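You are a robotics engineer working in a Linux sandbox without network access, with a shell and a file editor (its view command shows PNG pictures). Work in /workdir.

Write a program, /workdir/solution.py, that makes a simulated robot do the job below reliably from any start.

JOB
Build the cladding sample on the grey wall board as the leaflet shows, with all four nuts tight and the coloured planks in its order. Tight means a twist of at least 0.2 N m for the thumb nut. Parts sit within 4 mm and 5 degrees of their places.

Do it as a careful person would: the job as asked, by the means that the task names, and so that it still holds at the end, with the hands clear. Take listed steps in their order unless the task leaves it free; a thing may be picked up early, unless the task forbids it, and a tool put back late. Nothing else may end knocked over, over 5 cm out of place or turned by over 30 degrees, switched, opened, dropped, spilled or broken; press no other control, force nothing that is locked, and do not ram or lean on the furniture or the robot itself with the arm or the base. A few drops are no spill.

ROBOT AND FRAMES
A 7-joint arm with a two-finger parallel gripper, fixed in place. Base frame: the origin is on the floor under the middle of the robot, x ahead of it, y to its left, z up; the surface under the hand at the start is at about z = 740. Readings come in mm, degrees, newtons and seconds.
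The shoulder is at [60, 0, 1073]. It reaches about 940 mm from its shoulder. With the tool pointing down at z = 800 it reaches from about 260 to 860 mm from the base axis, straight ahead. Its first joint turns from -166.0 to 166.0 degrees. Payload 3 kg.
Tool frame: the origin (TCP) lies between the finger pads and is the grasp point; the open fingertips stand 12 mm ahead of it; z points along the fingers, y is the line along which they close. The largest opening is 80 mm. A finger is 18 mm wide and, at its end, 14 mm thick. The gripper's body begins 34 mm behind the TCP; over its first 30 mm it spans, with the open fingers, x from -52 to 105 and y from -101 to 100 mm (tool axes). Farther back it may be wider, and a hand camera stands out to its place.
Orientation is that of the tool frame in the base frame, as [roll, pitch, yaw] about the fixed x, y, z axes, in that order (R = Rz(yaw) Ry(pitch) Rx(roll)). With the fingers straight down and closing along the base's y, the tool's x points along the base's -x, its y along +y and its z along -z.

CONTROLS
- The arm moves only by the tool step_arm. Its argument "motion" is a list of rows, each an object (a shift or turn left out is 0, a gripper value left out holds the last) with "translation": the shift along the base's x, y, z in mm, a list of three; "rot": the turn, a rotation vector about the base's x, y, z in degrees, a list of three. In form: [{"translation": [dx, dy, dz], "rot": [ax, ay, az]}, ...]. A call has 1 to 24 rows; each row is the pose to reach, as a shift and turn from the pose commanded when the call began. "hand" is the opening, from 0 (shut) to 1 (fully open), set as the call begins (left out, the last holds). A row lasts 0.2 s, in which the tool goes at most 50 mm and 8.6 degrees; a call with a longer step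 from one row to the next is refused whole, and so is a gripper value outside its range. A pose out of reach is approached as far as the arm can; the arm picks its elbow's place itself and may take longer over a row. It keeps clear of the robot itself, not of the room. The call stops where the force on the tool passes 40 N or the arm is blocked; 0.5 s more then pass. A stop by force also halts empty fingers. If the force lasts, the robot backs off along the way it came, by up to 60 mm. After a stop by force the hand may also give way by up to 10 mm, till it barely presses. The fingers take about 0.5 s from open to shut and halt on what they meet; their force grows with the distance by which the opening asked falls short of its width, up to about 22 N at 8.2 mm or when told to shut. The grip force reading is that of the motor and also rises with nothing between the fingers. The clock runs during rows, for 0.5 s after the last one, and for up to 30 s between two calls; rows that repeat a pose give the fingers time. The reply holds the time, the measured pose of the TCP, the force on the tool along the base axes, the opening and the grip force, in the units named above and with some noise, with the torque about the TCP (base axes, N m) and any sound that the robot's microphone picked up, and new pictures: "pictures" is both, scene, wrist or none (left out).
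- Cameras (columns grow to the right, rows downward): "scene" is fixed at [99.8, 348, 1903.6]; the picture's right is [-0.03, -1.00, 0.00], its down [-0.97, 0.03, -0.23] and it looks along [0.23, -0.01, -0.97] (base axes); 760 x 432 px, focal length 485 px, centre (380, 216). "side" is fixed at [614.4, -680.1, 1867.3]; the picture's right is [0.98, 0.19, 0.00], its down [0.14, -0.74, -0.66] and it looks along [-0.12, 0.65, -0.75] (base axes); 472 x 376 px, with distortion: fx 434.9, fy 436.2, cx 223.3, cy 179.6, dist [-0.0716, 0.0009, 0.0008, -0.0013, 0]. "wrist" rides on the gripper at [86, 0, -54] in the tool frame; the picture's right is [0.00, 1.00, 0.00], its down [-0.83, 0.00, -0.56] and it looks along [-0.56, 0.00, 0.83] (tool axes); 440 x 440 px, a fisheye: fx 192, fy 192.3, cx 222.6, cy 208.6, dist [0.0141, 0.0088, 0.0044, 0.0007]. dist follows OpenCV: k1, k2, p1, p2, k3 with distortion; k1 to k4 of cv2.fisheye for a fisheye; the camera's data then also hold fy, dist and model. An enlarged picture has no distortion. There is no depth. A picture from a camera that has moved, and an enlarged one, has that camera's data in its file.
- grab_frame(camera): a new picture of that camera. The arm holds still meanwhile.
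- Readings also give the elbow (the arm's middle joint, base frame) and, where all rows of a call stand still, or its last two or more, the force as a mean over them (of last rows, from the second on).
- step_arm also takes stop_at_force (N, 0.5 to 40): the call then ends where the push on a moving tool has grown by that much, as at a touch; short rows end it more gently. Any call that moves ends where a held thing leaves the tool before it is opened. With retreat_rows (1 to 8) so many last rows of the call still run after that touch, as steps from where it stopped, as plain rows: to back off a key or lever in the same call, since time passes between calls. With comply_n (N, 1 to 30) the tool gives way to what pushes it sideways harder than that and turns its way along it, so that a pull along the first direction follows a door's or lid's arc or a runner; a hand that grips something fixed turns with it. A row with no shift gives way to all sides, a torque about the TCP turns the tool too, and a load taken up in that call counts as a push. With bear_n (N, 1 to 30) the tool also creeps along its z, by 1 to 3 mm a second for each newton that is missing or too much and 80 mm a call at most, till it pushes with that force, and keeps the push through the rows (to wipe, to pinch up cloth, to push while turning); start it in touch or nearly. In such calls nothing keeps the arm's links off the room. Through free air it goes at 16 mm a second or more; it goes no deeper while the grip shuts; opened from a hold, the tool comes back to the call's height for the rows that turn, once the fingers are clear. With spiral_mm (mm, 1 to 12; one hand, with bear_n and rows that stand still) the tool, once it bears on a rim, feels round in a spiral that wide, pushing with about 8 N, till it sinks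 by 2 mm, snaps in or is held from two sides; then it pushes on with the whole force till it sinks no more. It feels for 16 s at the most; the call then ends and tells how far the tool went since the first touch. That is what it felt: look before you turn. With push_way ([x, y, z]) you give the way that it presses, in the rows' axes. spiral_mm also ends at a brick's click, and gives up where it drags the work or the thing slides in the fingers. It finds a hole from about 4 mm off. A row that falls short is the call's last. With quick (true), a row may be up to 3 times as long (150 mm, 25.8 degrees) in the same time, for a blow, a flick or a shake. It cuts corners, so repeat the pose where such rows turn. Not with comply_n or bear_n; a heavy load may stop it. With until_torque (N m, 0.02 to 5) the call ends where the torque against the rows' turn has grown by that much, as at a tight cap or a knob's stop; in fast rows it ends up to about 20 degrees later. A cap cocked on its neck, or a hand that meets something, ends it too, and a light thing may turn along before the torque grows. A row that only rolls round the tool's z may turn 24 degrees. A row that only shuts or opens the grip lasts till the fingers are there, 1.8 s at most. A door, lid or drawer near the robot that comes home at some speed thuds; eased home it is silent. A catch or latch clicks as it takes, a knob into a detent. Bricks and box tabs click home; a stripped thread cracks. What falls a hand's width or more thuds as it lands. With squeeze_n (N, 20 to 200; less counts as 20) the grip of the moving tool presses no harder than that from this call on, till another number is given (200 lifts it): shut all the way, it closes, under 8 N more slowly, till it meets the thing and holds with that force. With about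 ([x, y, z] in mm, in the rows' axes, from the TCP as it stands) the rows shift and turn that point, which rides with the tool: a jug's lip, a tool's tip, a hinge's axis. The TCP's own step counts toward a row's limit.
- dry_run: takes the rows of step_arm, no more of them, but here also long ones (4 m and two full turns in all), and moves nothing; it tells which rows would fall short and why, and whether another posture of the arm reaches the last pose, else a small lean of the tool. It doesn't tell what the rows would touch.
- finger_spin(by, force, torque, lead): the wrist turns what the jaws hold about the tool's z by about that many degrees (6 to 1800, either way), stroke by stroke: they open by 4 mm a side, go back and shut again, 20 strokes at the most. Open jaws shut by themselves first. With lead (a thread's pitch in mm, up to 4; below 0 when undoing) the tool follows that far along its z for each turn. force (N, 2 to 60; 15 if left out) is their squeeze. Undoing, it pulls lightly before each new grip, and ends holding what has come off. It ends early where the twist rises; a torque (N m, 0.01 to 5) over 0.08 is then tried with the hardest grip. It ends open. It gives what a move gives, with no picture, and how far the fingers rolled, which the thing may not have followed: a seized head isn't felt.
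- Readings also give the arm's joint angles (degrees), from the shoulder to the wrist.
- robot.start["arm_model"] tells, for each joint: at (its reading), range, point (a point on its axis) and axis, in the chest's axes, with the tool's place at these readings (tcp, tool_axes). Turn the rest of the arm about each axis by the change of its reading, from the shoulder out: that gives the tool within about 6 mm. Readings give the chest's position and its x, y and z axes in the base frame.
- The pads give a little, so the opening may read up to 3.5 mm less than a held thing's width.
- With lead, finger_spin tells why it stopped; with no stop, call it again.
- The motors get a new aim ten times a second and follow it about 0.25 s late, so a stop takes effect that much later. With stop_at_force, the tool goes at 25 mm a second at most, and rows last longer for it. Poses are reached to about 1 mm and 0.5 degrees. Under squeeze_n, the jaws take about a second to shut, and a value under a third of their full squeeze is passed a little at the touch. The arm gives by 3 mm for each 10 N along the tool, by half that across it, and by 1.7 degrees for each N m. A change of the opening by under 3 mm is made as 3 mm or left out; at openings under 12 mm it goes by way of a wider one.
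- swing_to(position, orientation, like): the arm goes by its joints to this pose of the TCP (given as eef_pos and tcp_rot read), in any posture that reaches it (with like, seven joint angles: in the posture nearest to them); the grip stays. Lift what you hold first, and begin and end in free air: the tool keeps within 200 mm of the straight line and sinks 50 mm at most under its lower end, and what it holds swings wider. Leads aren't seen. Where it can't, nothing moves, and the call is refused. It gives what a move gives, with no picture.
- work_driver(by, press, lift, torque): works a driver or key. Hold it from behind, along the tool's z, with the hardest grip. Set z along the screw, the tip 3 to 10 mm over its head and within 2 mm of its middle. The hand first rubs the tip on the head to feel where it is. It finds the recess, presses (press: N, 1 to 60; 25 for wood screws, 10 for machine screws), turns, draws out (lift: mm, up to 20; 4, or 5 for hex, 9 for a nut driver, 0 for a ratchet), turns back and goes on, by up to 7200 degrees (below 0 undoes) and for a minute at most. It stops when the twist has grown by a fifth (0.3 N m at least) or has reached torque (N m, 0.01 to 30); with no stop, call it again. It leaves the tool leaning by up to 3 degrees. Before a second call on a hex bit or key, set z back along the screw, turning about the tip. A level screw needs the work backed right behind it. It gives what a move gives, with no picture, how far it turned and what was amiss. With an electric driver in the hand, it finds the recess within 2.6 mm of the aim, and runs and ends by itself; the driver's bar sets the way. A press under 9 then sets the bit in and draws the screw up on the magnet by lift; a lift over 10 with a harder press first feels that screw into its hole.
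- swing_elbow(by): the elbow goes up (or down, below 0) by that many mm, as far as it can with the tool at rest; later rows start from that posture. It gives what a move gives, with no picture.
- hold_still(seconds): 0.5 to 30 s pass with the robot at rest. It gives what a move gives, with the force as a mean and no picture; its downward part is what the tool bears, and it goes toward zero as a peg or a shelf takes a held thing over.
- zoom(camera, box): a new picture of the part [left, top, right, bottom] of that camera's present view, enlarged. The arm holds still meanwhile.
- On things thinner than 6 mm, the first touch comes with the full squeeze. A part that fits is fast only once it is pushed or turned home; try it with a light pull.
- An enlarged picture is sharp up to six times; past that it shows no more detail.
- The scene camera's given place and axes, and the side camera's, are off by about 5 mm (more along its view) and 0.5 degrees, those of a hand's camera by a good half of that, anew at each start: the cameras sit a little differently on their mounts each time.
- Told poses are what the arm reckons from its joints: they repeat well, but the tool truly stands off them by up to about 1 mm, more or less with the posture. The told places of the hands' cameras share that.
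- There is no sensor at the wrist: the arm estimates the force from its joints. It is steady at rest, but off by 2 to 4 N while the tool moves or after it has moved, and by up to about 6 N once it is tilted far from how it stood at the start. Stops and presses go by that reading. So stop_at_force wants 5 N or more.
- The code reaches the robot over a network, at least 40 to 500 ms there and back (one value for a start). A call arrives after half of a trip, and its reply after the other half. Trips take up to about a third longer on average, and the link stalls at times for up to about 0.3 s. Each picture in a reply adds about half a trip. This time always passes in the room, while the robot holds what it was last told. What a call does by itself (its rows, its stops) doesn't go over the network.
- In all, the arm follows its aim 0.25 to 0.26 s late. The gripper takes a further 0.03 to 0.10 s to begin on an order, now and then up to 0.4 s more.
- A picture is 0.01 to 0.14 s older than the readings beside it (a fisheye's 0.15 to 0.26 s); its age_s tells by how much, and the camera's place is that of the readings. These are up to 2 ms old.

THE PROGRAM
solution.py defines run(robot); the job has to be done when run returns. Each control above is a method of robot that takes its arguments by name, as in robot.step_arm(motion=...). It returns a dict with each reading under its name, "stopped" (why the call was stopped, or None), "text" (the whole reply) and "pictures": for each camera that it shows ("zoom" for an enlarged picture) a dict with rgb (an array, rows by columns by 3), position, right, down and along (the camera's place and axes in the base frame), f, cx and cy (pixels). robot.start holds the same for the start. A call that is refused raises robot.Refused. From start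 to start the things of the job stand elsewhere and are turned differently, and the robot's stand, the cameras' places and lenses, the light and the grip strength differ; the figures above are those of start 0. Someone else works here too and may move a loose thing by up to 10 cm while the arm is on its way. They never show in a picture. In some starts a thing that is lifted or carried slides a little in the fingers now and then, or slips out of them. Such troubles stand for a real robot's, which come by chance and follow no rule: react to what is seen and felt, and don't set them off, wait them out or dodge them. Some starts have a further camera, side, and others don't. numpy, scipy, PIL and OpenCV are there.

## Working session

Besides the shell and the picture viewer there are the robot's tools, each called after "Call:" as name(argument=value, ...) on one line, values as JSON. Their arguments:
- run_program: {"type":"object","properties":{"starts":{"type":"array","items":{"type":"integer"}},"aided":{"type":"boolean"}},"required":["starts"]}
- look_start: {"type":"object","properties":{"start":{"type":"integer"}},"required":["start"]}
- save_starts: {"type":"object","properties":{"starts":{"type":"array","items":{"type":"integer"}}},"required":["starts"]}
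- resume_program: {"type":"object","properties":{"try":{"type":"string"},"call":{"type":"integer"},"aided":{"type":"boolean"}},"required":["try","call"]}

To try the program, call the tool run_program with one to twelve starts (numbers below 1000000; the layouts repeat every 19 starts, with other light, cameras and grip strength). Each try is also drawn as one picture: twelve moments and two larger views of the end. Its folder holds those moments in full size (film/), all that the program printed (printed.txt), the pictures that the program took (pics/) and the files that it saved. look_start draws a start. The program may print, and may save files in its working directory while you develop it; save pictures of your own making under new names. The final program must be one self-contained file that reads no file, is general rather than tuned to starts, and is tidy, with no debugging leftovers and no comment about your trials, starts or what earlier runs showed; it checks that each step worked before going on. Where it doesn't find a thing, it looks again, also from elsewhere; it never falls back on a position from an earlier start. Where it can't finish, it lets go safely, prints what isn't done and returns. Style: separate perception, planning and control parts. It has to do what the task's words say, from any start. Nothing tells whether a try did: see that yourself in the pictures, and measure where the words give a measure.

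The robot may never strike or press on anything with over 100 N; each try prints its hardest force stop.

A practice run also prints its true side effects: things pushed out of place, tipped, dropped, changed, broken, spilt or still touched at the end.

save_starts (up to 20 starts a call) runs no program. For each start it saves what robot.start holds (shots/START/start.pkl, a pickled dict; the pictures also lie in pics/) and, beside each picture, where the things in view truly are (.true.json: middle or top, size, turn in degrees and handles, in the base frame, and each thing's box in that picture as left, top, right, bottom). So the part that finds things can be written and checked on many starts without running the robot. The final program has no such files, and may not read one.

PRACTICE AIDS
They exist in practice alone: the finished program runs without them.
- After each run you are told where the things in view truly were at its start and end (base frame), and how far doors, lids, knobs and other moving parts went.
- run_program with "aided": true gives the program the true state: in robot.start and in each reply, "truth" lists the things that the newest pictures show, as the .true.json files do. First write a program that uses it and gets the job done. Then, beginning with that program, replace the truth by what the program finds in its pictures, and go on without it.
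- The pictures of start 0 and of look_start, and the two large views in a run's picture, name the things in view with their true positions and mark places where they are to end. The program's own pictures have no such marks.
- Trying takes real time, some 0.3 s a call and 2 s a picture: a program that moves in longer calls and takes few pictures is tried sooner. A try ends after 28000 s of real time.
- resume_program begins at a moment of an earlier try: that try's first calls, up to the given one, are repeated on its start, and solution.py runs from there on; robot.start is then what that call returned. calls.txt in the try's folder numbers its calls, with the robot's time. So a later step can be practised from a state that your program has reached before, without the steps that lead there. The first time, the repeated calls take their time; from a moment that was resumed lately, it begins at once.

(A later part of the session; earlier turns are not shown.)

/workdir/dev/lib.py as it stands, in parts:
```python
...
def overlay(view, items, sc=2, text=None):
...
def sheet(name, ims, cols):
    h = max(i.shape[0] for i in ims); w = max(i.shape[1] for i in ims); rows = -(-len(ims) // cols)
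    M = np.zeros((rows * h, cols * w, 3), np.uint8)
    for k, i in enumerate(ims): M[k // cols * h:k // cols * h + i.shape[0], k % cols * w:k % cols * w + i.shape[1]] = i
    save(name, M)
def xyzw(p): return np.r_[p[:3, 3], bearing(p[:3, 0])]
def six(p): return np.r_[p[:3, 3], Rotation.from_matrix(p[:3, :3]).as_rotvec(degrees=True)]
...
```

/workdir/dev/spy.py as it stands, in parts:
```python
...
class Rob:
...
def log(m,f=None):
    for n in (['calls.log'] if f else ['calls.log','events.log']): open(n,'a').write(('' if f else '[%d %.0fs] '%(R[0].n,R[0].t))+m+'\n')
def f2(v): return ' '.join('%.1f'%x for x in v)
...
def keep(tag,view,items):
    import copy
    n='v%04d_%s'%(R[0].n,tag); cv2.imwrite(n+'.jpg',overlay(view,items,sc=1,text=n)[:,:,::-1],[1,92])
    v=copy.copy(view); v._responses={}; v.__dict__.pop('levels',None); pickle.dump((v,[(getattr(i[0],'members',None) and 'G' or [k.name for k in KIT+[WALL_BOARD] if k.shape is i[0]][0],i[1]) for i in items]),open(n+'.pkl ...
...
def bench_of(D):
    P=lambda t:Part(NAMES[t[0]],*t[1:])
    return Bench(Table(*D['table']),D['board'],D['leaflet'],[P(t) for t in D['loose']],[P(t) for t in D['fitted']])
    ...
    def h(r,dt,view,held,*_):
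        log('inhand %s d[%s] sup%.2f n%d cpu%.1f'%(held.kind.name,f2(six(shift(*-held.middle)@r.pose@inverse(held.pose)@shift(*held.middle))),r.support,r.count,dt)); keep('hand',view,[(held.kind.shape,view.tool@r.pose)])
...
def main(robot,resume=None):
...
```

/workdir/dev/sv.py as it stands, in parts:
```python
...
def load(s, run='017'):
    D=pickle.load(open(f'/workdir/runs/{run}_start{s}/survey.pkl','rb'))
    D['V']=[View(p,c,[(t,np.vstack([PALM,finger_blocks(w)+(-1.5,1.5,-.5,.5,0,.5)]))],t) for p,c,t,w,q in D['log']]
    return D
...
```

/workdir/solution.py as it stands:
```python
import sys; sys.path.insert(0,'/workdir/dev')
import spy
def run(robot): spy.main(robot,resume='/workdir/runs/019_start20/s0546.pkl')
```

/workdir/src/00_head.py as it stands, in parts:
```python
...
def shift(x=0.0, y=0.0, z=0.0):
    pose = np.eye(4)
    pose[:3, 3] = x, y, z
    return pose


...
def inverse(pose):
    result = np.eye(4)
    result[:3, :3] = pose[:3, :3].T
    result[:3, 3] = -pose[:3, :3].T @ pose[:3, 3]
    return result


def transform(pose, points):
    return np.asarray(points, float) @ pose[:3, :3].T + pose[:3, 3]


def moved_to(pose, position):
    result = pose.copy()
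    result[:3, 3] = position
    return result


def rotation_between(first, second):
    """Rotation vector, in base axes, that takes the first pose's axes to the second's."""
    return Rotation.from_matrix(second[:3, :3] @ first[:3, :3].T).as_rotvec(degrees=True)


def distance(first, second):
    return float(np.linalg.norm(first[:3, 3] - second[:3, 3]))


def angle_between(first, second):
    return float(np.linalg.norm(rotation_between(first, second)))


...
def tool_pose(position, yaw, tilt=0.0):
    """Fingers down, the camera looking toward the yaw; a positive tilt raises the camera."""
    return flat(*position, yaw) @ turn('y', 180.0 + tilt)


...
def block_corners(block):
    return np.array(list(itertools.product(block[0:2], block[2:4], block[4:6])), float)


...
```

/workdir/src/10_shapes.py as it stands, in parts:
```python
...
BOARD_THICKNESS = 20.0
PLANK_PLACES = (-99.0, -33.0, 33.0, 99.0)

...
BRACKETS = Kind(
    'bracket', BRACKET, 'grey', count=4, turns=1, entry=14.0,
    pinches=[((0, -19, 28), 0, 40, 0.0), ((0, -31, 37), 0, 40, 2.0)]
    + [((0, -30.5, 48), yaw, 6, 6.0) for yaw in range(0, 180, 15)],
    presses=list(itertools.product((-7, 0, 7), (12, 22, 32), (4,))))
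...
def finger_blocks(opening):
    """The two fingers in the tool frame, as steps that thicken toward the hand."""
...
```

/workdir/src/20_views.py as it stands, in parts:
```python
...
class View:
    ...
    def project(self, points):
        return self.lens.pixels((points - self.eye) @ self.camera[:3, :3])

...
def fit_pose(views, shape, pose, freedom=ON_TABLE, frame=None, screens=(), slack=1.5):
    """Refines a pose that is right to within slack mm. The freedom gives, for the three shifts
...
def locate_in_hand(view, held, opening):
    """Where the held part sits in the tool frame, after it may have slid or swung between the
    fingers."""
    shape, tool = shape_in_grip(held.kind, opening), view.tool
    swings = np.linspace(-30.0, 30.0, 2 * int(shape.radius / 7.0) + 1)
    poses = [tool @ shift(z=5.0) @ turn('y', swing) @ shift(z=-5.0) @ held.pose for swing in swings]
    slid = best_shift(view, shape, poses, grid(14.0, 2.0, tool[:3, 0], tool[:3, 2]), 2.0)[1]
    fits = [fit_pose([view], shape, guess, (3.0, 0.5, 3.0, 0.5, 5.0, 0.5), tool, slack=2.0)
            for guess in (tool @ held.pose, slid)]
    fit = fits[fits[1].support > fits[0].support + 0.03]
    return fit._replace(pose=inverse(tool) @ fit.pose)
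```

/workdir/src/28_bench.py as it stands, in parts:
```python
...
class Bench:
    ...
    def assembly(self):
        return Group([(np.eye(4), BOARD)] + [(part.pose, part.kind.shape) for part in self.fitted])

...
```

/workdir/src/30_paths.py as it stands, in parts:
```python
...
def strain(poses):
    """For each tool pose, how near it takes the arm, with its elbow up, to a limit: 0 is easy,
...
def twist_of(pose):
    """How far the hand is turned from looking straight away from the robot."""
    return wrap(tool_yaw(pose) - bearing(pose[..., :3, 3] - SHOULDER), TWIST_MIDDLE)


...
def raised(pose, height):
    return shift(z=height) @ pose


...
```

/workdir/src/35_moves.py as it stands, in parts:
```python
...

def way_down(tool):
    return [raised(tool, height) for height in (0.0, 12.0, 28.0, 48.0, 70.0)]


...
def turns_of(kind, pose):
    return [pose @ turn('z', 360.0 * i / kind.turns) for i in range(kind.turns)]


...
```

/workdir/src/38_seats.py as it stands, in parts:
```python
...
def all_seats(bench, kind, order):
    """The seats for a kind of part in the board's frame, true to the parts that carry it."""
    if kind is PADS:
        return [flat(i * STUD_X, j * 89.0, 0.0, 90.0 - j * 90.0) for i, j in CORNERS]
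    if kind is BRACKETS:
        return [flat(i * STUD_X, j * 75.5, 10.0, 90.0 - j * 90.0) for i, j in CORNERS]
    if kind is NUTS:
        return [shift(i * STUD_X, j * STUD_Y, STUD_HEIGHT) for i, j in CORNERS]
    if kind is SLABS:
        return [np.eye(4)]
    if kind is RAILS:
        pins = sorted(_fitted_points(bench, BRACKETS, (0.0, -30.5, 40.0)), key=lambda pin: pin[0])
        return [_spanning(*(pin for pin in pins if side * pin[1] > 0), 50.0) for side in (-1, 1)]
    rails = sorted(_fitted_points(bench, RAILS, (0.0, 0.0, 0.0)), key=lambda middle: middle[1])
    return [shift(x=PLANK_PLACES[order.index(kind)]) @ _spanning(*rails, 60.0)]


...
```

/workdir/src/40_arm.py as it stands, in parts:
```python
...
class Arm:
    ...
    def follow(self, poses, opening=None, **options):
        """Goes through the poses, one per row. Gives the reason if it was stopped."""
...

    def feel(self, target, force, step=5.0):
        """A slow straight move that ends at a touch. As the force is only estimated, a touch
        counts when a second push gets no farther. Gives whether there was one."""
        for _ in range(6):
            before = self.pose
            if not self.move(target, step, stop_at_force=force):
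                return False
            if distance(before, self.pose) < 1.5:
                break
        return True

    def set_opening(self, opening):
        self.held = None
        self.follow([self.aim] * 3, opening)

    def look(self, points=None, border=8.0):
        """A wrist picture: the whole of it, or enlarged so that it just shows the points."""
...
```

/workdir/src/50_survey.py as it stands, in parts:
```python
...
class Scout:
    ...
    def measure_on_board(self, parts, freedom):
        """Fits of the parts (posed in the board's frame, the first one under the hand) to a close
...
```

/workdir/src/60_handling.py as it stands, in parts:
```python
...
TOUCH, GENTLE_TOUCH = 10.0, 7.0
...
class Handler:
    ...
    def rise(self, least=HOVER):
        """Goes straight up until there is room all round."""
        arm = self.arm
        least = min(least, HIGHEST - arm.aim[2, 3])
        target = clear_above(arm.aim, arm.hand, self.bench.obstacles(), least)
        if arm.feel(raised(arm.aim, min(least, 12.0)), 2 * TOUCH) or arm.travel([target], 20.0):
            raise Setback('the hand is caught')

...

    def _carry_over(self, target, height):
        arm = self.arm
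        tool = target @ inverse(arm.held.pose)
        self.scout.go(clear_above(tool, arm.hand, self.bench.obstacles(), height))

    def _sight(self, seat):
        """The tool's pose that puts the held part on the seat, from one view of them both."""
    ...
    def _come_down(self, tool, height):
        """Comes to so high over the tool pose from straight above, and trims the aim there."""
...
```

View /tmp/a.png

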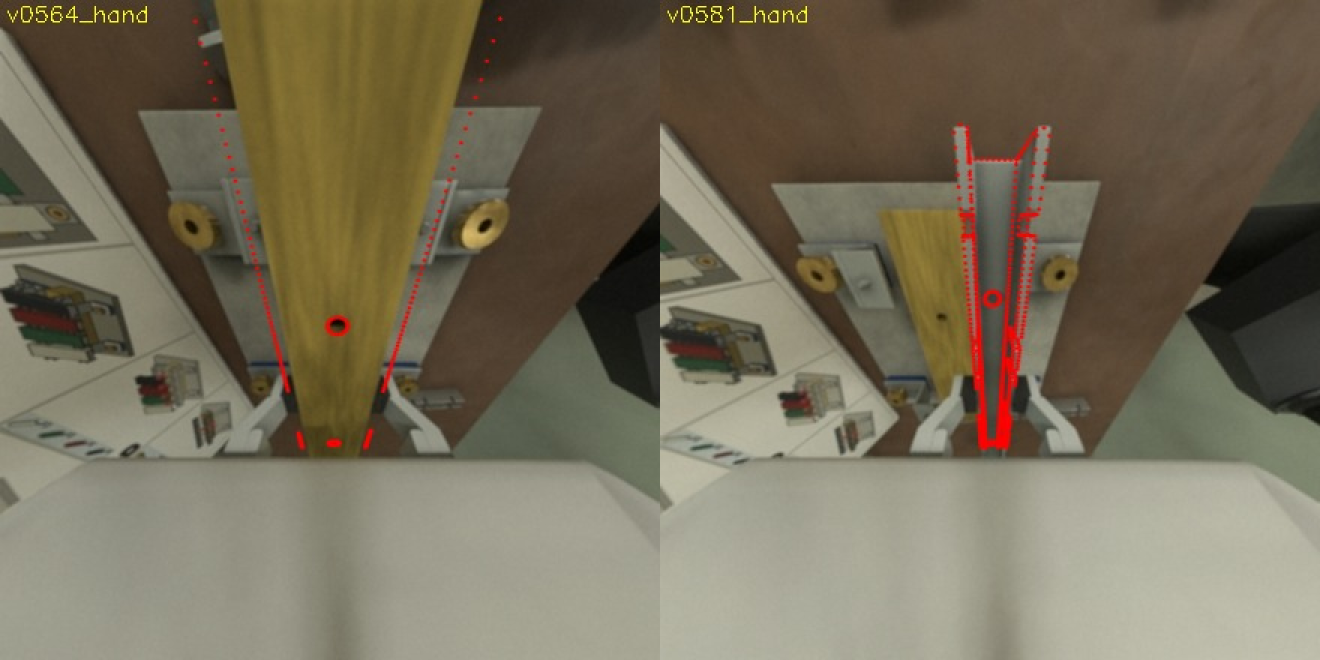

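```bash
cd /workdir; cat > dev/t10.py <<'E'
from spy import *
ims=[]
for n in ('0581','0587'):
    v,items=pickle.load(open('/workdir/runs/021_start20/v%s_hand.pkl'%n,'rb'))
    p0=inverse(v.tool)@items[0][1]
    held=inverse(tool_pose((33*np.sign(p0[0,3])*np.sign(-p0[0,0])*1.0,0,22),0 if p0[0,0]<0 else 180))
    print(f2(six(p0)),'|',f2(six(held)))
    for fr in ((3,.5,3,.5,5,.5),(3,.5,3,0,5,.5)):
        f=fit_pose([v],RAIL,v.tool@held,fr,v.tool,slack=2.0)
        p=inverse(v.tool)@f.pose; m=transform(held,RAIL.middle)
        print(n,f2(six(shift(*-m)@p@inverse(held)@shift(*m))),'%.2f'%f.support)
        if n=='0581': ims.append(overlay(v,[(RAIL,f.pose)],sc=4)[280:1240,700:1050])
    if n=='0581': ims.append(overlay(v,[],sc=4)[280:1240,700:1050])
sheet('/tmp/a.png',ims,3)
E
python3 dev/t10.py
```

```text
-34.1 -1.6 23.0 -0.2 -179.5 -8.0 | -33.0 0.0 22.0 -0.0 -180.0 -0.0
0581 -1.2 -0.6 1.0 5.1 0.3 -0.1 0.85
0581 -1.1 0.1 1.0 -0.0 0.1 -0.0 0.75
-34.0 -1.5 23.3 -0.3 -179.5 -8.4 | -33.0 0.0 22.0 -0.0 -180.0 -0.0
0587 -1.1 -0.3 1.2 4.2 0.3 -0.2 0.73
0587 -1.1 0.2 1.0 -0.0 0.2 -0.0 0.71
```

View /tmp/a.png

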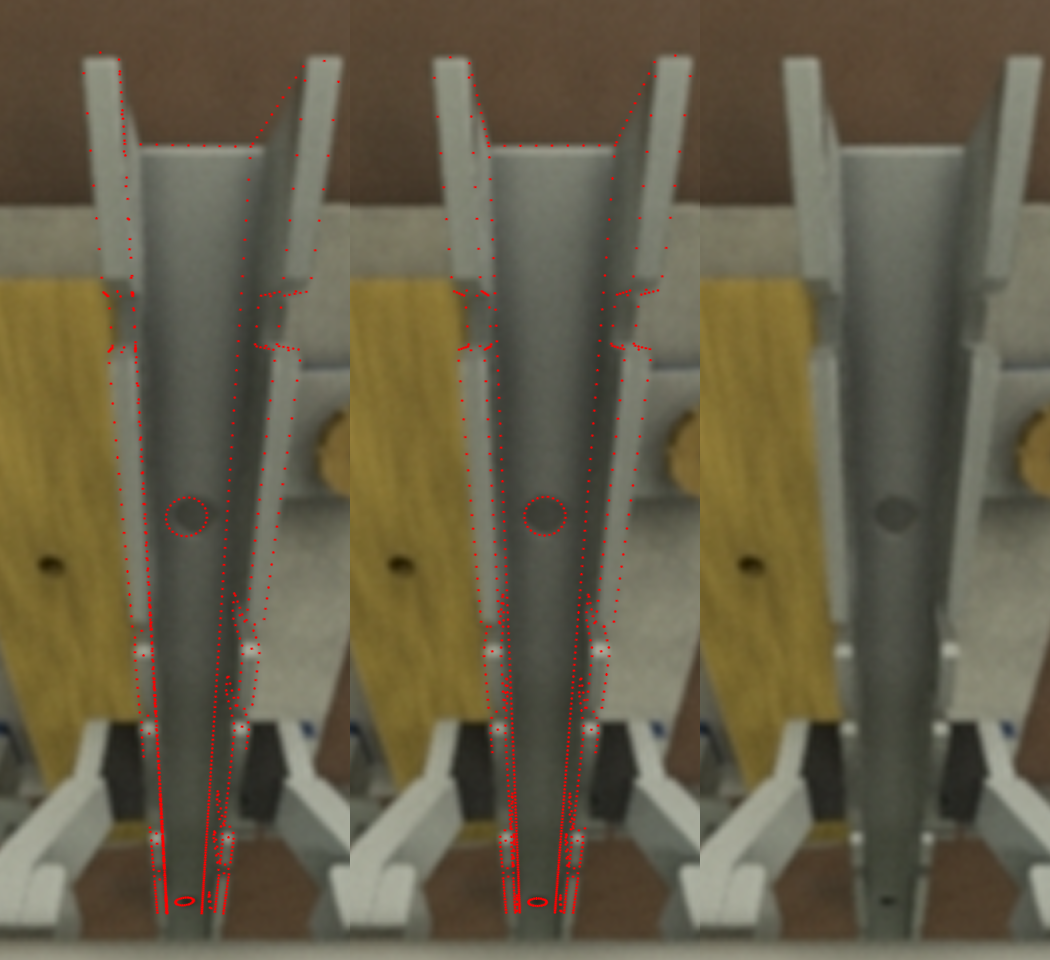

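```bash
cd /workdir; sed -i 's/(3.0, 0.5, 3.0, 0.5, 5.0, 0.5), tool/(3.0, 0.5, 3.0, 0.0, 5.0, 0.5), tool/' src/20_views.py; cat > dev/t10.py <<'E'
from spy import *
import copy
for r in (0,.4,.7,1.0):
  R_=copy.copy(RAIL); R_.rounding=r; out=[]
  for n in ('0581_hand','0587_hand','0593_hand','0573_close'):
    v,items=pickle.load(open('/workdir/runs/021_start20/v%s.pkl'%n,'rb'))
    if 'hand' in n:
        held=inverse(tool_pose((33*-1.0*-1,0,22),0)); p0=inverse(v.tool)@items[0][1]
        held=inverse(tool_pose((33*np.sign(p0[0,3])*np.sign(-p0[0,0])*1.0,0,22),0 if p0[0,0]<0 else 180))
        f=fit_pose([v],R_,v.tool@held,(3,.5,3,0,5,.5),v.tool,slack=2.0)
        p=inverse(v.tool)@f.pose; m=transform(held,RAIL.middle)
        out.append(f2(six(shift(*-m)@p@inverse(held)@shift(*m)))+' %.2f'%f.support)
    else:
        f=fit_pose([v],R_,items[0][1]); out.append(f2(xyzw(f.pose))+' %.2f'%f.support)
  print(r,' | '.join(out))
E
python3 dev/t10.py; ls runs/021_start20/s*; sed -n 1,3p runs/021_start20/calls.txt;  sed -n '545,549p' runs/021_start20/calls.txt; tail -1 runs/021_start20/calls.txt
```

```text
0 -1.1 0.1 1.0 -0.0 0.1 -0.0 0.75 | -1.1 0.2 1.0 -0.0 0.2 -0.0 0.71 | -1.1 0.2 1.0 -0.0 0.3 -0.0 0.73 | 536.1 243.2 740.0 46.2 0.92
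0.4 -1.0 0.1 0.9 -0.0 0.2 -0.0 0.75 | -1.0 0.2 0.9 -0.0 0.2 -0.0 0.71 | -1.1 0.2 0.9 -0.0 0.3 -0.0 0.73 | 536.0 243.2 740.0 46.2 0.91
0.7 -1.0 0.0 0.9 -0.0 0.2 -0.0 0.74 | -1.0 0.2 0.9 -0.0 0.2 -0.0 0.71 | -1.0 0.2 0.9 -0.0 0.3 -0.0 0.73 | 535.9 243.2 740.0 46.2 0.90
1.0 -0.9 0.0 0.9 -0.0 0.1 -0.0 0.74 | -0.9 0.1 0.8 -0.0 0.2 -0.0 0.70 | -0.9 0.2 0.8 -0.0 0.3 -0.0 0.73 | 535.9 243.1 740.0 46.2 0.90
runs/021_start20/s0547.pkl
runs/021_start20/s0570.pkl
runs/021_start20/s0615.pkl
runs/021_start20/solution.py
1 0.1 s grab_frame
2 1.1 s step_arm
3 1.2 s grab_frame
545 1015.8 s step_arm
546 1015.8 s zoom
547 1016.0 s grab_frame
548 1019.7 s step_arm
549 1019.8 s grab_frame
615 1115.5 s step_arm
```

```bash
cd /workdir; cat > dev/use.sh <<'E'
#!/bin/bash
# use.sh [runs/NNN_startX/s####.pkl]  -> dev wrapper as solution.py
if [ -n "$1" ]; then r=",resume='/workdir/$1'"; fi
printf "import sys; sys.path.insert(0,'/workdir/dev')\nimport spy\ndef run(robot): spy.main(robot$r)\n" > /workdir/solution.py
E
chmod +x dev/use.sh; dev/use.sh runs/021_start20/s0570.pkl
```

```text
(no output)
```

Call:
resume_program(try="021_start20", call=570)

```text
start 20: the program ran to its end; ended at 1116 s after 46 calls; force stops 0; side effects: cl rail1 is still touched; picture: runs/022_start20/film.png
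truly, at the start (base frame, mm): wall board middle [460.0, 444.0, 767.0], turned -52.0 degrees; thermal pad middle [324.0, 671.0, 745.0], turned -81.0 degrees; wall bracket middle [29.0, 645.0, 764.0], turned -6.0 degrees; thermal pad middle [69.0, 486.0, 745.0], turned 6.0 degrees; wall bracket middle [163.0, 551.0, 764.0], turned -135.0 degrees; thermal pad middle [103.0, 727.0, 745.0], turned 157.0 degrees; wall bracket middle [177.0, 637.0, 764.0], turned -158.0 degrees; thermal pad middle [418.0, 763.0, 745.0], turned -145.0 degrees; wall bracket middle [304.0, 837.0, 764.0], turned 81.0 degrees; insulation slab middle [754.0, 66.0, 760.0], turned 35.0 degrees; carrier rail middle [279.0, 538.0, 752.0], turned 45.0 degrees; carrier rail middle [535.0, 244.0, 752.0], turned 46.0 degrees; white plank middle [657.0, 189.0, 750.0], turned -47.0 degrees; green plank middle [535.0, 94.0, 750.0], turned -49.0 degrees; red plank middle [770.0, 291.0, 750.0], turned -11.0 degrees; black plank middle [611.0, 124.0, 750.0], turned -43.0 degrees
truly, at the end (base frame, mm): wall board middle [464.0, 443.0, 767.0], turned -53.0 degrees; thermal pad middle [480.0, 568.0, 765.0], turned -53.0 degrees; wall bracket middle [578.0, 417.0, 794.0], turned -53.0 degrees; thermal pad middle [589.0, 425.0, 765.0], turned -53.0 degrees; wall bracket middle [459.0, 326.0, 794.0], turned 129.0 degrees; thermal pad middle [339.0, 460.0, 765.0], turned 128.0 degrees; wall bracket middle [350.0, 468.0, 794.0], turned 126.0 degrees; thermal pad middle [448.0, 317.0, 765.0], turned 128.0 degrees; wall bracket middle [469.0, 560.0, 794.0], turned -53.0 degrees; insulation slab middle [465.0, 442.0, 780.0], turned 127.0 degrees; carrier rail middle [279.0, 538.0, 752.0], turned 45.0 degrees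; carrier rail middle [429.0, 413.0, 840.0], turned 128.0 degrees; white plank middle [657.0, 189.0, 750.0], turned -47.0 degrees; green plank middle [535.0, 94.0, 750.0], turned -49.0 degrees; red plank middle [770.0, 291.0, 750.0], turned -11.0 degrees; black plank middle [611.0, 124.0, 750.0], turned -43.0 degrees
[616] the rail does not go onto its seat
EXC Unfinished('the rail does not go onto its seat')
calls 616 real 123 cpu 6
```

```bash
cd /workdir; d=runs/022_start20; grep -E 'inhand|board d|feel' $d/events.log | tail -19 | cut -c1-100; cat > dev/t10.py <<'E'
from spy import *
D=pickle.load(open('/workdir/runs/022_start20/s0571.pkl','rb')); b=bench_of(D)
for p in b.fitted:
    if p.kind is BRACKETS: print(f2(xyzw(p.pose)),'pin',transform(p.pose,(0,-30.5,40)))
ims=[]
v,items=pickle.load(open('/workdir/runs/021_start20/v0570_on.pkl','rb'))
f=fit_pose([v],b.assembly(),b.board,NEAR_LEVEL)
for p in b.fitted:
    if p.kind is BRACKETS:
        c=v.project(transform(f.pose@p.pose,(0,-20,40)))
        im=overlay(v,[(BRACKET,f.pose@p.pose)],sc=5); im0=overlay(v,[],sc=5); x,y=(c*5).astype(int)
        ims+= [i[max(0,y-200):y+200,max(0,x-200):x+200] for i in (im,im0)]
sheet('/tmp/a.png',ims,4)
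E
python3 dev/t10.py
```

```text
[579 1066s] feel False off[0.2 -0.8 -0.2] w21.7
[582 1071s] inhand rail d[-1.5 0.1 1.4 -0.0 0.1 -0.0] sup0.75 n794 cpu0.4
[582 1071s] board d[0.3 -0.5 -0.2 0.2] sup0.93 n900 cpu0.2
[585 1077s] feel True off[0.1 -0.7 10.2] w21.7
[588 1079s] inhand rail d[-0.0 0.0 0.2 -0.0 0.1 -0.0] sup0.74 n800 cpu0.4
[588 1079s] board d[-0.1 0.4 -0.5 -0.1] sup0.90 n900 cpu0.2
[591 1084s] feel True off[-0.2 -0.2 10.6] w21.7
[594 1087s] inhand rail d[0.0 0.0 -0.1 -0.0 0.0 0.0] sup0.75 n796 cpu0.4
[594 1087s] board d[0.4 -0.1 -0.6 0.0] sup0.90 n900 cpu0.2
[597 1092s] feel True off[0.3 0.4 10.5] w21.7
[600 1094s] inhand rail d[0.0 -0.0 -0.0 -0.0 0.0 0.0] sup0.74 n796 cpu0.4
[600 1094s] board d[-0.3 0.3 -0.4 -0.0] sup0.91 n900 cpu0.2
[603 1100s] feel True off[0.3 0.7 9.8] w21.7
[606 1102s] inhand rail d[0.0 -0.0 0.1 -0.0 0.2 0.0] sup0.73 n800 cpu0.4
[606 1102s] board d[0.2 -0.0 -0.6 0.0] sup0.90 n900 cpu0.2
[609 1107s] feel True off[0.0 -0.1 10.6] w21.7
[612 1109s] inhand rail d[-0.0 -0.0 -0.1 -0.0 0.0 0.0] sup0.75 n798 cpu0.4
[612 1109s] board d[-0.3 -0.3 -0.1 0.0] sup0.91 n900 cpu0.2
[615 1115s] feel True off[0.4 0.6 10.1] w21.7
89.8 -75.6 10.0 -178.8 pin [ 89.18 -45.08  50.  ]
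-88.9 -76.5 10.0 178.5 pin [-88.07 -46.06  50.  ]
90.3 75.1 10.0 -0.6 pin [89.94 44.65 50.  ]
-90.0 75.5 10.0 -0.3 pin [-90.1   44.96  50.  ]
```

View /tmp/a.png

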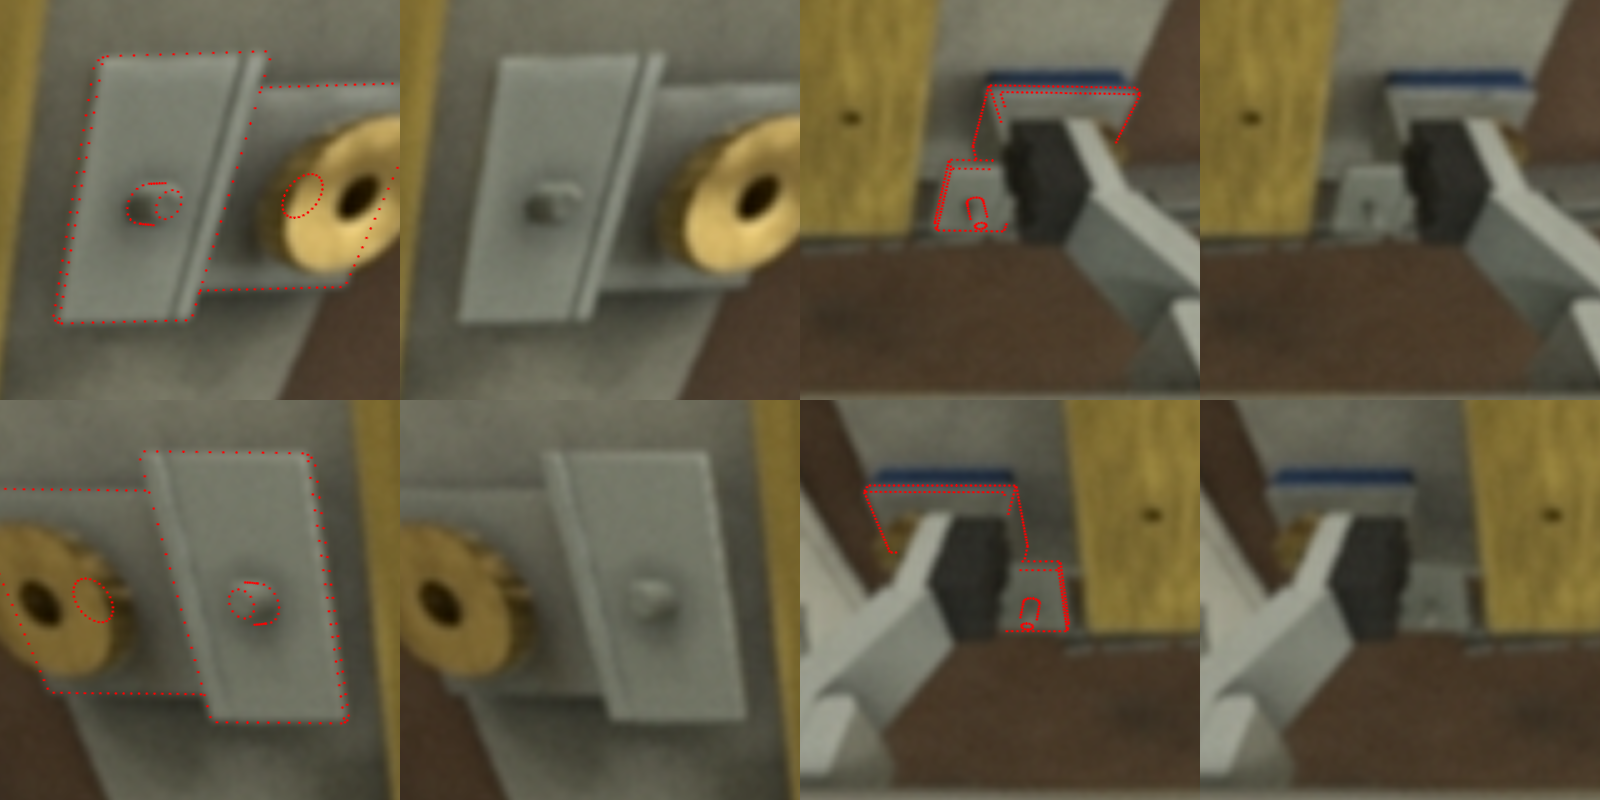

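```bash
cd /workdir; grep -E 'onboard (bracket|pad)|inhand (bracket|pad)|plan bracket seat' runs/019_start20/events.log | cut -c1-150; awk '/ADVANCE bracket/{c++} c==1' runs/019_start20/calls.log | cut -c1-140 | tail -14
```

```text
[38 69s] inhand pad d[-3.2 0.0 0.3 0.0 0.1 -0.0] sup1.00 n147 cpu0.1
[44 79s] onboard pad d[0.1 0.2 -0.3 0.6 -0.1 0.1] z-0.3 sup0.88 n176
[55 96s] inhand pad d[-1.0 0.0 0.8 0.1 0.2 0.1] sup0.99 n149 cpu0.1
[62 107s] onboard pad d[0.1 0.2 -0.2 0.4 0.0 -0.1] z-0.2 sup0.91 n176
[73 125s] inhand pad d[-4.9 0.1 1.5 -0.1 -0.2 -0.1] sup0.92 n159 cpu0.1
[79 132s] inhand pad d[0.3 -0.0 -0.4 -0.1 0.9 -0.0] sup0.91 n159 cpu0.1
[85 139s] inhand pad d[0.0 0.0 0.0 0.1 -0.2 0.0] sup0.92 n159 cpu0.1
[91 146s] inhand pad d[-0.0 -0.0 0.0 -0.0 -0.1 -0.0] sup0.81 n159 cpu0.1
[98 157s] onboard pad d[0.6 -0.3 -0.7 0.3 -0.7 0.2] z-0.7 sup0.92 n185
[126 213s] inhand pad d[-4.6 0.0 1.5 -0.1 0.2 -0.5] sup0.99 n148 cpu0.1
[133 225s] onboard pad d[-0.1 0.0 0.5 -0.3 -0.2 -0.1] z0.5 sup0.90 n176
[133 225s] plan bracket seat c0.8 tilt-0 tw54 s0.00 w40 p6.0 at 164.5 549.2 740.0 -135.2 456.9 325.0 770.0 127.6 cpu0.3
[136 229s] plan bracket seat c0.1 tilt-0 tw54 s0.00 w40 p6.0 at 165.5 549.8 740.0 -135.4 456.9 325.0 770.0 127.6 cpu0.3
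[144 244s] inhand bracket d[-2.7 0.1 2.0 0.7 -0.5 0.5] sup0.91 n262 cpu0.1
[151 254s] onboard bracket d[0.2 0.2 -0.4 0.5 0.0 1.1] z9.6 sup0.76 n302
[151 254s] plan bracket seat c0.9 tilt-0 tw31 s0.00 w40 p6.0 at 179.6 635.6 740.0 -158.3 346.8 468.0 770.0 127.6 cpu0.3
[154 258s] plan bracket seat c0.2 tilt-0 tw32 s0.00 w40 p6.0 at 179.8 635.2 740.0 -158.2 346.8 468.0 770.0 127.6 cpu0.2
[162 272s] inhand bracket d[-3.3 0.2 2.1 -0.7 -0.1 0.5] sup0.84 n263 cpu0.2
[168 281s] onboard bracket d[-0.4 0.0 -0.2 0.4 0.2 -2.4] z9.8 sup0.80 n296
[168 281s] plan bracket seat c0.7 tilt-0 tw-10 s0.00 w40 p6.0 at 32.3 644.7 740.0 -6.8 576.2 416.5 770.0 -52.6 cpu0.1
[171 284s] plan bracket seat c0.1 tilt-0 tw-9 s0.00 w40 p6.0 at 31.7 643.8 740.0 -6.4 576.2 416.5 770.0 -52.6 cpu0.1
[180 301s] inhand bracket d[-3.2 0.2 1.4 0.2 0.8 -0.6] sup0.91 n139 cpu0.2
[186 309s] onboard bracket d[0.1 -0.4 0.6 -0.0 0.1 -0.3] z10.6 sup0.78 n199
[198 328s] inhand bracket d[-4.2 -0.0 1.7 0.8 -0.1 -0.2] sup0.81 n216 cpu0.1
[205 336s] plan bracket seat c0.5 tilt-0 tw97 s0.10 w40 p6.0 at 250.5 734.2 740.0 80.9 467.3 560.1 770.0 -52.4 cpu0.1
[208 340s] plan bracket seat c0.2 tilt-0 tw97 s0.08 w40 p6.0 at 251.0 733.0 740.0 81.1 467.3 560.1 770.0 -52.4 cpu0.1
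[216 356s] inhand bracket d[-4.5 -0.3 2.0 0.3 0.7 0.6] sup0.78 n138 cpu0.2
[222 364s] onboard bracket d[0.1 0.2 -0.1 0.0 -0.1 -0.1] z9.9 sup0.75 n201
[303 523s] onboard bracket d[0.1 0.0 -0.1 0.0 0.0 -0.3] z9.9 sup0.68 n250; thumb nut d[-0.7 0.7 -1.1 0.0 0.0 0.0] z12.9 sup0.95 n172
[385 687s] onboard bracket d[-0.1 -0.1 -0.0 0.0 0.0 0.2] z10.0 sup0.68 n234; thumb nut d[-0.5 0.3 -0.7 0.0 0.0 0.0] z13.3 sup0.94 n172
[469 854s] onboard bracket d[-0.8 1.0 1.5 0.0 0.0 0.9] z11.5 sup0.71 n282; thumb nut d[-0.5 0.3 -0.9 0.0 0.0 0.0] z13.1 sup0.94 n172
[546 1016s] onboard bracket d[-0.1 -0.2 -0.3 0.0 0.0 -0.2] z9.7 sup0.65 n226; thumb nut d[-0.5 0.7 -1.0 0.0 0.0 0.0] z13.0 sup0.94 n172
 .142  2  p[153.2, 562.1, 798.5] w39.5 F[-1.1, -1.0, 1.3] T0.02  
 .143  18  p[470.9, 335.7, 838.1] w39.5 F[-0.5, -1.3, 0.5] T-0.07  
[144 244s] inhand bracket d[-2.7 0.1 2.0 0.7 -0.5 0.5] sup0.91 n262 cpu0.1
[144 244s] board d[0.3 0.7 -1.7 -0.2] sup0.99 n354 cpu0.0
 .145  5 {'stop_at_force': 10.0} p[469.3, 334.5, 821.9] w39.5 F[0.3, 0.6, 0.6] T0.05  
 .146  11 {'stop_at_force': 7.0} p[469.1, 335.3, 804.1] w39.5 F[-1.2, -0.8, 0.6] T0.12 stopped in row 11: the force on the tool changed by a
 .147  2 {'stop_at_force': 7.0} p[469.0, 335.2, 804.1] w39.5 F[-1.7, -1.2, 5.2] T0.12  
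[147 250s] feel False off[-0.1 0.6 2.4] w39.5
 .148  3 {'hand': 0.62} p[468.8, 335.1, 804.1] w49.3 F[-0.6, -0.9, 0.2] T0.12  
 .149  3 {'stop_at_force': 20.0} p[469.4, 334.9, 813.5] w49.3 F[-1.8, -0.6, 1.7] T-0.03  
[149 253s] feel False off[0.3 0.3 -0.2] w49.3
 .150  4  p[468.7, 334.8, 871.5] w49.3 F[-0.3, 0.0, 1.3] T-0.08  
[151 254s] board d[-0.6 -0.7 -0.5 0.2] sup0.74 n643 cpu0.1
[151 254s] onboard bracket d[0.2 0.2 -0.4 0.5 0.0 1.1] z9.6 sup0.76 n302
```

```bash
cd /workdir; python3 - <<'E'
p='/workdir/src/60_handling.py'; s=open(p).read()
s=s.replace("""    def _carry_over(self, target, height):""","""    def square_up(self, bracket, seat):
        \"\"\"A bracket has some play on its seat, and more at its pin than the rail allows for.
        Pinches the pin to its place until it is there.\"\"\"
        arm, bench = self.arm, self.bench
        for _ in range(5):
            fit, = self.scout.measure_on_board([bracket], (1.0, 1.0, 0.0, 0.0, 0.0, 2.0))
            bracket.pose = fit.pose
            if abs(transform(inverse(seat) @ bracket.pose, BRACKET_PIN)[0]) < 0.45:
                return
            tool = pin_pinch(bench.board @ seat, arm.aim)
            arm.set_opening(16.0)
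            self._come_down(tool, 12.0)
            arm.feel(tool, GENTLE_TOUCH, 3.0)
            arm.settle(tool)
            arm.set_opening(0.0)
            arm.set_opening(16.0)
            self.rise(55.0)

    def _carry_over(self, target, height):""")
open(p,'w').write(s)
p='/workdir/src/40_arm.py'; s=open(p).read()
s=s.replace("""    def feel(self,""","""    def settle(self, target):
        \"\"\"Works off the last tenths of a mm by which the tool stands beside the target.\"\"\"
        for _ in range(4):
            error = (self.pose - target)[:2, 3]
            if np.linalg.norm(error) < 0.3:
                return
            self.follow([shift(*-error) @ self.aim])
            self.aim = shift(*error) @ self.aim

    def feel(self,""")
open(p,'w').write(s)
p='/workdir/src/35_moves.py'; s=open(p).read()
s=s.replace("""def way_down(tool):""","""def pin_pinch(bracket, tool):
    \"\"\"The tool, turned as it is, with its fingertips astride the bracket's pin.\"\"\"
    tool = moved_to(tool, transform(bracket, BRACKET_PIN) + 5.0 * UP) @ shift(z=-8.0)
    lowest = transform(tool, block_corners(finger_blocks(0.0)[0]))[:, 2].min()
    return raised(tool, transform(bracket, BRACKET_PIN)[2] + 2.0 - lowest)


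def way_down(tool):""")
open(p,'w').write(s)
p='/workdir/src/10_shapes.py'; s=open(p).read()
s=s.replace("""PLANK_PLACES = (""","""BRACKET_PIN = (0.0, -30.5, 40.0)
PLANK_PLACES = (""")
open(p,'w').write(s)
p='/workdir/src/38_seats.py'; s=open(p).read()
s=s.replace("(0.0, -30.5, 40.0))","BRACKET_PIN)")
open(p,'w').write(s)
E
cat > solution.py <<'E'
import sys; sys.path.insert(0,'/workdir/dev')
import spy
from spy import *
def run(robot):
    old=Job.build
    def build(job):
        b=job.bench
        for p in [p for p in b.fitted if p.kind is BRACKETS][:2]:
            seat=min(all_seats(b,BRACKETS,None),key=lambda s:distance(s,p.pose))
            t=[b.board@seat@tool_pose((0,-19,33+70),y) for y in (90,-90)]
            job.scout.go(min(t,key=lambda t:strain([t])[0]+abs(twist_of(t))/1000),50)
            job.handler.square_up(p,seat)
            log('pin %s'%transform(p.pose,BRACKET_PIN))
        old(job)
    Job.build=build
    spy.main(robot,resume='/workdir/runs/021_start20/s0570.pkl')
E
```

```text
(no output)
```

Call:
resume_program(try="021_start20", call=570)

```text
start 20: the program ran to its end; ended at 1238 s after 143 calls; force stops 0; side effects: cl rail0 is still touched; picture: runs/023_start20/film.png
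truly, at the start (base frame, mm): wall board middle [460.0, 444.0, 767.0], turned -52.0 degrees; thermal pad middle [324.0, 671.0, 745.0], turned -81.0 degrees; wall bracket middle [29.0, 645.0, 764.0], turned -6.0 degrees; thermal pad middle [69.0, 486.0, 745.0], turned 6.0 degrees; wall bracket middle [163.0, 551.0, 764.0], turned -135.0 degrees; thermal pad middle [103.0, 727.0, 745.0], turned 157.0 degrees; wall bracket middle [177.0, 637.0, 764.0], turned -158.0 degrees; thermal pad middle [418.0, 763.0, 745.0], turned -145.0 degrees; wall bracket middle [304.0, 837.0, 764.0], turned 81.0 degrees; insulation slab middle [754.0, 66.0, 760.0], turned 35.0 degrees; carrier rail middle [279.0, 538.0, 752.0], turned 45.0 degrees; carrier rail middle [535.0, 244.0, 752.0], turned 46.0 degrees; white plank middle [657.0, 189.0, 750.0], turned -47.0 degrees; green plank middle [535.0, 94.0, 750.0], turned -49.0 degrees; red plank middle [770.0, 291.0, 750.0], turned -11.0 degrees; black plank middle [611.0, 124.0, 750.0], turned -43.0 degrees
truly, at the end (base frame, mm): wall board middle [464.0, 442.0, 767.0], turned -52.0 degrees; thermal pad middle [480.0, 568.0, 765.0], turned -52.0 degrees; wall bracket middle [579.0, 416.0, 794.0], turned -53.0 degrees; thermal pad middle [590.0, 425.0, 765.0], turned -53.0 degrees; wall bracket middle [460.0, 325.0, 794.0], turned 129.0 degrees; thermal pad middle [340.0, 459.0, 765.0], turned 128.0 degrees; wall bracket middle [350.0, 468.0, 794.0], turned 126.0 degrees; thermal pad middle [449.0, 316.0, 765.0], turned 128.0 degrees; wall bracket middle [469.0, 559.0, 794.0], turned -52.0 degrees; insulation slab middle [466.0, 442.0, 780.0], turned 128.0 degrees; carrier rail middle [430.0, 412.0, 840.0], turned 128.0 degrees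; carrier rail middle [535.0, 244.0, 752.0], turned 46.0 degrees; white plank middle [657.0, 189.0, 750.0], turned -47.0 degrees; green plank middle [535.0, 94.0, 750.0], turned -49.0 degrees; red plank middle [770.0, 291.0, 750.0], turned -11.0 degrees; black plank middle [611.0, 124.0, 750.0], turned -43.0 degrees
[713] the rail does not go onto its seat
EXC Unfinished('the rail does not go onto its seat')
calls 713 real 256 cpu 7
```

```bash
cd /workdir; d=runs/023_start20; sed -n '1,42p' $d/calls.log | grep -v 'board d' | cut -c1-125; grep -E 'onboard|pin' $d/events.log | cut -c1-90
```

```text
 .572  13 {'hand': 0.62} p[473.1, 334.7, 873.0] w49.7 g0 F[-0.2, -0.4, 0.2] T0.07  
[573 1057s] onboard bracket d[-0.1 -0.3 0.0 0.0 0.0 0.1] z10.0 sup0.82 n257
 .574  3 {'hand': 0.2} p[473.2, 334.8, 873.0] w15.7 g0 F[-0.9, -0.7, 0.0] T0.08  
 .575  11 {'stop_at_force': 10.0} p[482.9, 342.5, 836.4] w15.7 g0 F[-0.9, -2.5, 1.1] T0.03  
 .576  4 {'stop_at_force': 7.0} p[483.1, 342.3, 824.8] w15.7 g0 F[-0.9, -1.7, 0.1] T0.10  
[576 1063s] feel False off[0.0 0.0 0.2] w15.7
 .577  3 {'hand': 0.0} p[482.0, 343.3, 825.0] w4.2 g39 F[-1.9, 0.0, 0.7] T0.10  
 .578  3 {'hand': 0.2} p[483.9, 342.3, 825.0] w16.4 g0 F[-0.2, -0.5, 1.0] T0.08  
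 .579  3 {'stop_at_force': 20.0} p[483.7, 342.3, 837.0] w16.4 g0 F[-1.7, -0.6, 1.4] T-0.01  
[579 1067s] feel False off[0.7 0.0 0.4] w16.4
 .580  4  p[483.3, 342.0, 879.5] w16.4 g0 F[-0.2, -1.0, 1.5] T-0.03  
[581 1068s] onboard bracket d[-0.1 -0.1 0.0 0.0 0.0 -0.1] z10.0 sup0.81 n258
 .582  3 {'hand': 0.2} p[483.2, 342.1, 879.4] w16.4 g0 F[-0.2, -1.0, 1.5] T-0.04  
 .583  10 {'stop_at_force': 10.0} p[483.5, 342.3, 837.1] w16.4 g0 F[-1.7, -2.1, 0.6] T0.12  
 .584  5 {'stop_at_force': 7.0} p[482.5, 342.0, 824.4] w16.4 g0 F[0.3, -2.1, 0.4] T0.03  
[584 1074s] feel False off[-0.5 -0.1 -0.1] w16.4
 .585  1  p[483.3, 341.5, 824.4] w16.4 g0 F[0.2, -2.2, 0.4] T0.05  
 .586  1  p[483.1, 342.8, 824.4] w16.4 g0 F[-0.9, -1.7, 1.3] T0.00  
 .587  1  p[482.6, 341.9, 824.4] w16.4 g0 F[-1.6, -1.0, 1.2] T0.02  
 .588  1  p[483.3, 341.3, 824.4] w16.4 g0 F[-1.9, -1.4, 1.6] T0.03  
 .589  3 {'hand': 0.0} p[482.2, 342.9, 824.5] w4.5 g39 F[-3.6, 1.0, 1.1] T0.05  
 .590  3 {'hand': 0.2} p[483.2, 342.5, 824.5] w15.4 g0 F[-1.3, 0.1, 1.5] T0.05  
 .591  3 {'stop_at_force': 20.0} p[482.9, 342.6, 835.6] w15.4 g0 F[-1.7, -0.1, 0.1] T-0.04  
[591 1081s] feel False off[-0.1 0.5 -1.0] w15.4
 .592  4  p[483.3, 342.1, 878.7] w15.4 g0 F[-1.7, -1.5, -0.5] T-0.11  
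[593 1083s] onboard bracket d[-0.1 -0.0 0.0 0.0 0.0 -0.1] z10.0 sup0.81 n257
 .594  3 {'hand': 0.2} p[483.5, 342.2, 879.7] w15.4 g0 F[-1.1, -1.6, 0.3] T-0.12  
 .595  10 {'stop_at_force': 10.0} p[483.4, 342.2, 836.8] w15.4 g0 F[-1.0, -0.4, 0.9] T0.16  
 .596  5 {'stop_at_force': 7.0} p[483.4, 341.6, 824.7] w15.4 g0 F[-0.4, -1.2, 1.5] T0.03  
[596 1088s] feel False off[0.3 -0.3 0.2] w15.4
 .597  1  p[482.4, 342.2, 824.6] w15.4 g0 F[-1.1, -0.9, 1.2] T-0.01  
 .598  1  p[483.7, 341.3, 824.7] w15.4 g0 F[-0.9, -1.0, 2.3] T-0.03  
 .599  1  p[482.4, 342.1, 824.5] w15.4 g0 F[-1.4, -1.2, 1.8] T0.00  
 .600  1  p[483.4, 341.3, 823.6] w15.4 g0 F[-0.9, -0.8, 1.9] T0.00  
 .601  3 {'hand': 0.0} p[482.5, 342.8, 823.9] w4.5 g39 F[-3.5, 2.5, 1.7] T0.00  
 .602  3 {'hand': 0.2} p[483.5, 342.3, 823.8] w15.7 g0 F[-1.2, -0.2, 1.4] T0.01  
 .603  3 {'stop_at_force': 20.0} p[483.4, 342.2, 836.5] w15.7 g0 F[-0.3, -0.9, 0.4] T-0.08  
[603 1096s] feel False off[0.3 0.3 -0.0] w15.7
 .604  4  p[483.4, 342.1, 879.7] w15.7 g0 F[-0.9, -1.8, 0.3] T-0.07  
[573 1057s] onboard bracket d[-0.1 -0.3 0.0 0.0 0.0 0.1] z10.0 sup0.82 n257
[581 1068s] onboard bracket d[-0.1 -0.1 0.0 0.0 0.0 -0.1] z10.0 sup0.81 n258
[593 1083s] onboard bracket d[-0.1 -0.0 0.0 0.0 0.0 -0.1] z10.0 sup0.81 n257
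[605 1097s] onboard bracket d[-0.0 0.0 0.0 0.0 0.0 -0.0] z10.0 sup0.80 n257
[617 1111s] onboard bracket d[-0.0 -0.0 0.0 0.0 0.0 -0.0] z10.0 sup0.81 n257
[617 1111s] pin [ 89.59 -44.68  50.  ]
[619 1113s] onboard bracket d[0.7 -1.3 0.0 0.0 0.0 0.0] z10.0 sup0.81 n257
[631 1128s] onboard bracket d[0.1 -0.1 0.0 0.0 0.0 0.1] z10.0 sup0.83 n265
[640 1140s] onboard bracket d[0.0 -0.0 0.0 0.0 0.0 -0.0] z10.0 sup0.82 n260
[648 1151s] onboard bracket d[0.0 0.0 0.0 0.0 0.0 0.0] z10.0 sup0.85 n260
[656 1163s] onboard bracket d[0.0 -0.0 -0.0 0.0 0.0 0.0] z10.0 sup0.85 n266
[667 1177s] pin [-88.95 -44.65  50.  ]
```

```bash
cd /workdir; cat > solution.py <<'E'
import sys; sys.path.insert(0,'/workdir/dev')
import spy
from spy import *
def run(robot):
    def build(job):
        b=job.bench; h=job.handler; arm=job.arm
        for si in (0,1):
            seat=all_seats(b,RAILS,None)[si]
            seat=min(turns_of(RAILS,seat),key=lambda s:angle_between(b.board@s,arm.pose@arm.held.pose))
            for k in range(3):
                h._carry_over(b.board@seat,29); goal=h._sight(seat); h._come_down(goal,13)
                t=arm.feel(raised(goal,-2),7,2)
                log('rot err %s'%rotation_between(goal,arm.pose))
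                if k==0:
                    v=arm.look(transform(arm.pose@arm.held.pose,RAIL.corners)); keep('rest',v,[])
                if arm.pose[2,3]>goal[2,3]+2.5:
                    s=arm.follow([arm.aim]*3,bear_n=10.0,spiral_mm=2.0)
                    log('SPIRAL %s | %s | %s'%(f2((arm.pose-goal)[:3,3]),s,arm.reply['text'][-300:]))
                    if arm.pose[2,3]<goal[2,3]+2.5 or 1:
                        arm.feel(raised(arm.aim,20),20,3)
                else: arm.feel(raised(arm.aim,20),20,3)
    Job.build=build
    spy.main(robot,resume='/workdir/runs/023_start20/s0713.pkl')
E
```

```text
(no output)
```

Call:
resume_program(try="023_start20", call=714)

```text
refused: call: 1 to 713 in that try
```

Call:
resume_program(try="023_start20", call=713)

```text
start 20: the program ran to its end; ended at 1314 s after 44 calls; force stops 0; side effects: cl rail0 is still touched; picture: runs/024_start20/film.png
truly, at the start (base frame, mm): wall board middle [460.0, 444.0, 767.0], turned -52.0 degrees; thermal pad middle [324.0, 671.0, 745.0], turned -81.0 degrees; wall bracket middle [29.0, 645.0, 764.0], turned -6.0 degrees; thermal pad middle [69.0, 486.0, 745.0], turned 6.0 degrees; wall bracket middle [163.0, 551.0, 764.0], turned -135.0 degrees; thermal pad middle [103.0, 727.0, 745.0], turned 157.0 degrees; wall bracket middle [177.0, 637.0, 764.0], turned -158.0 degrees; thermal pad middle [418.0, 763.0, 745.0], turned -145.0 degrees; wall bracket middle [304.0, 837.0, 764.0], turned 81.0 degrees; insulation slab middle [754.0, 66.0, 760.0], turned 35.0 degrees; carrier rail middle [279.0, 538.0, 752.0], turned 45.0 degrees; carrier rail middle [535.0, 244.0, 752.0], turned 46.0 degrees; white plank middle [657.0, 189.0, 750.0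], turned -47.0 degrees; green plank middle [535.0, 94.0, 750.0], turned -49.0 degrees; red plank middle [770.0, 291.0, 750.0], turned -11.0 degrees; black plank middle [611.0, 124.0, 750.0], turned -43.0 degrees
truly, at the end (base frame, mm): wall board middle [464.0, 442.0, 767.0], turned -52.0 degrees; thermal pad middle [480.0, 568.0, 765.0], turned -52.0 degrees; wall bracket middle [579.0, 416.0, 794.0], turned -53.0 degrees; thermal pad middle [590.0, 425.0, 765.0], turned -53.0 degrees; wall bracket middle [460.0, 325.0, 794.0], turned 129.0 degrees; thermal pad middle [340.0, 459.0, 765.0], turned 128.0 degrees; wall bracket middle [350.0, 468.0, 794.0], turned 126.0 degrees; thermal pad middle [449.0, 316.0, 765.0], turned 128.0 degrees; wall bracket middle [469.0, 559.0, 794.0], turned -52.0 degrees; insulation slab middle [466.0, 442.0, 780.0], turned 128.0 degrees; carrier rail middle [502.0, 468.0, 842.0], turned 128.0 degrees; carrier rail middle [535.0, 244.0, 752.0], turned 46.0 degrees; white plank middle [657.0, 189.0, 750.0], turned -47.0 degrees; green plank middle [535.0, 94.0, 750.0], turned -49.0 degrees; red plank middle [770.0, 291.0, 750.0], turned -11.0 degrees; black plank middle [611.0, 124.0, 750.0], turned -43.0 degrees
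calls 757 real 182 cpu 4
```

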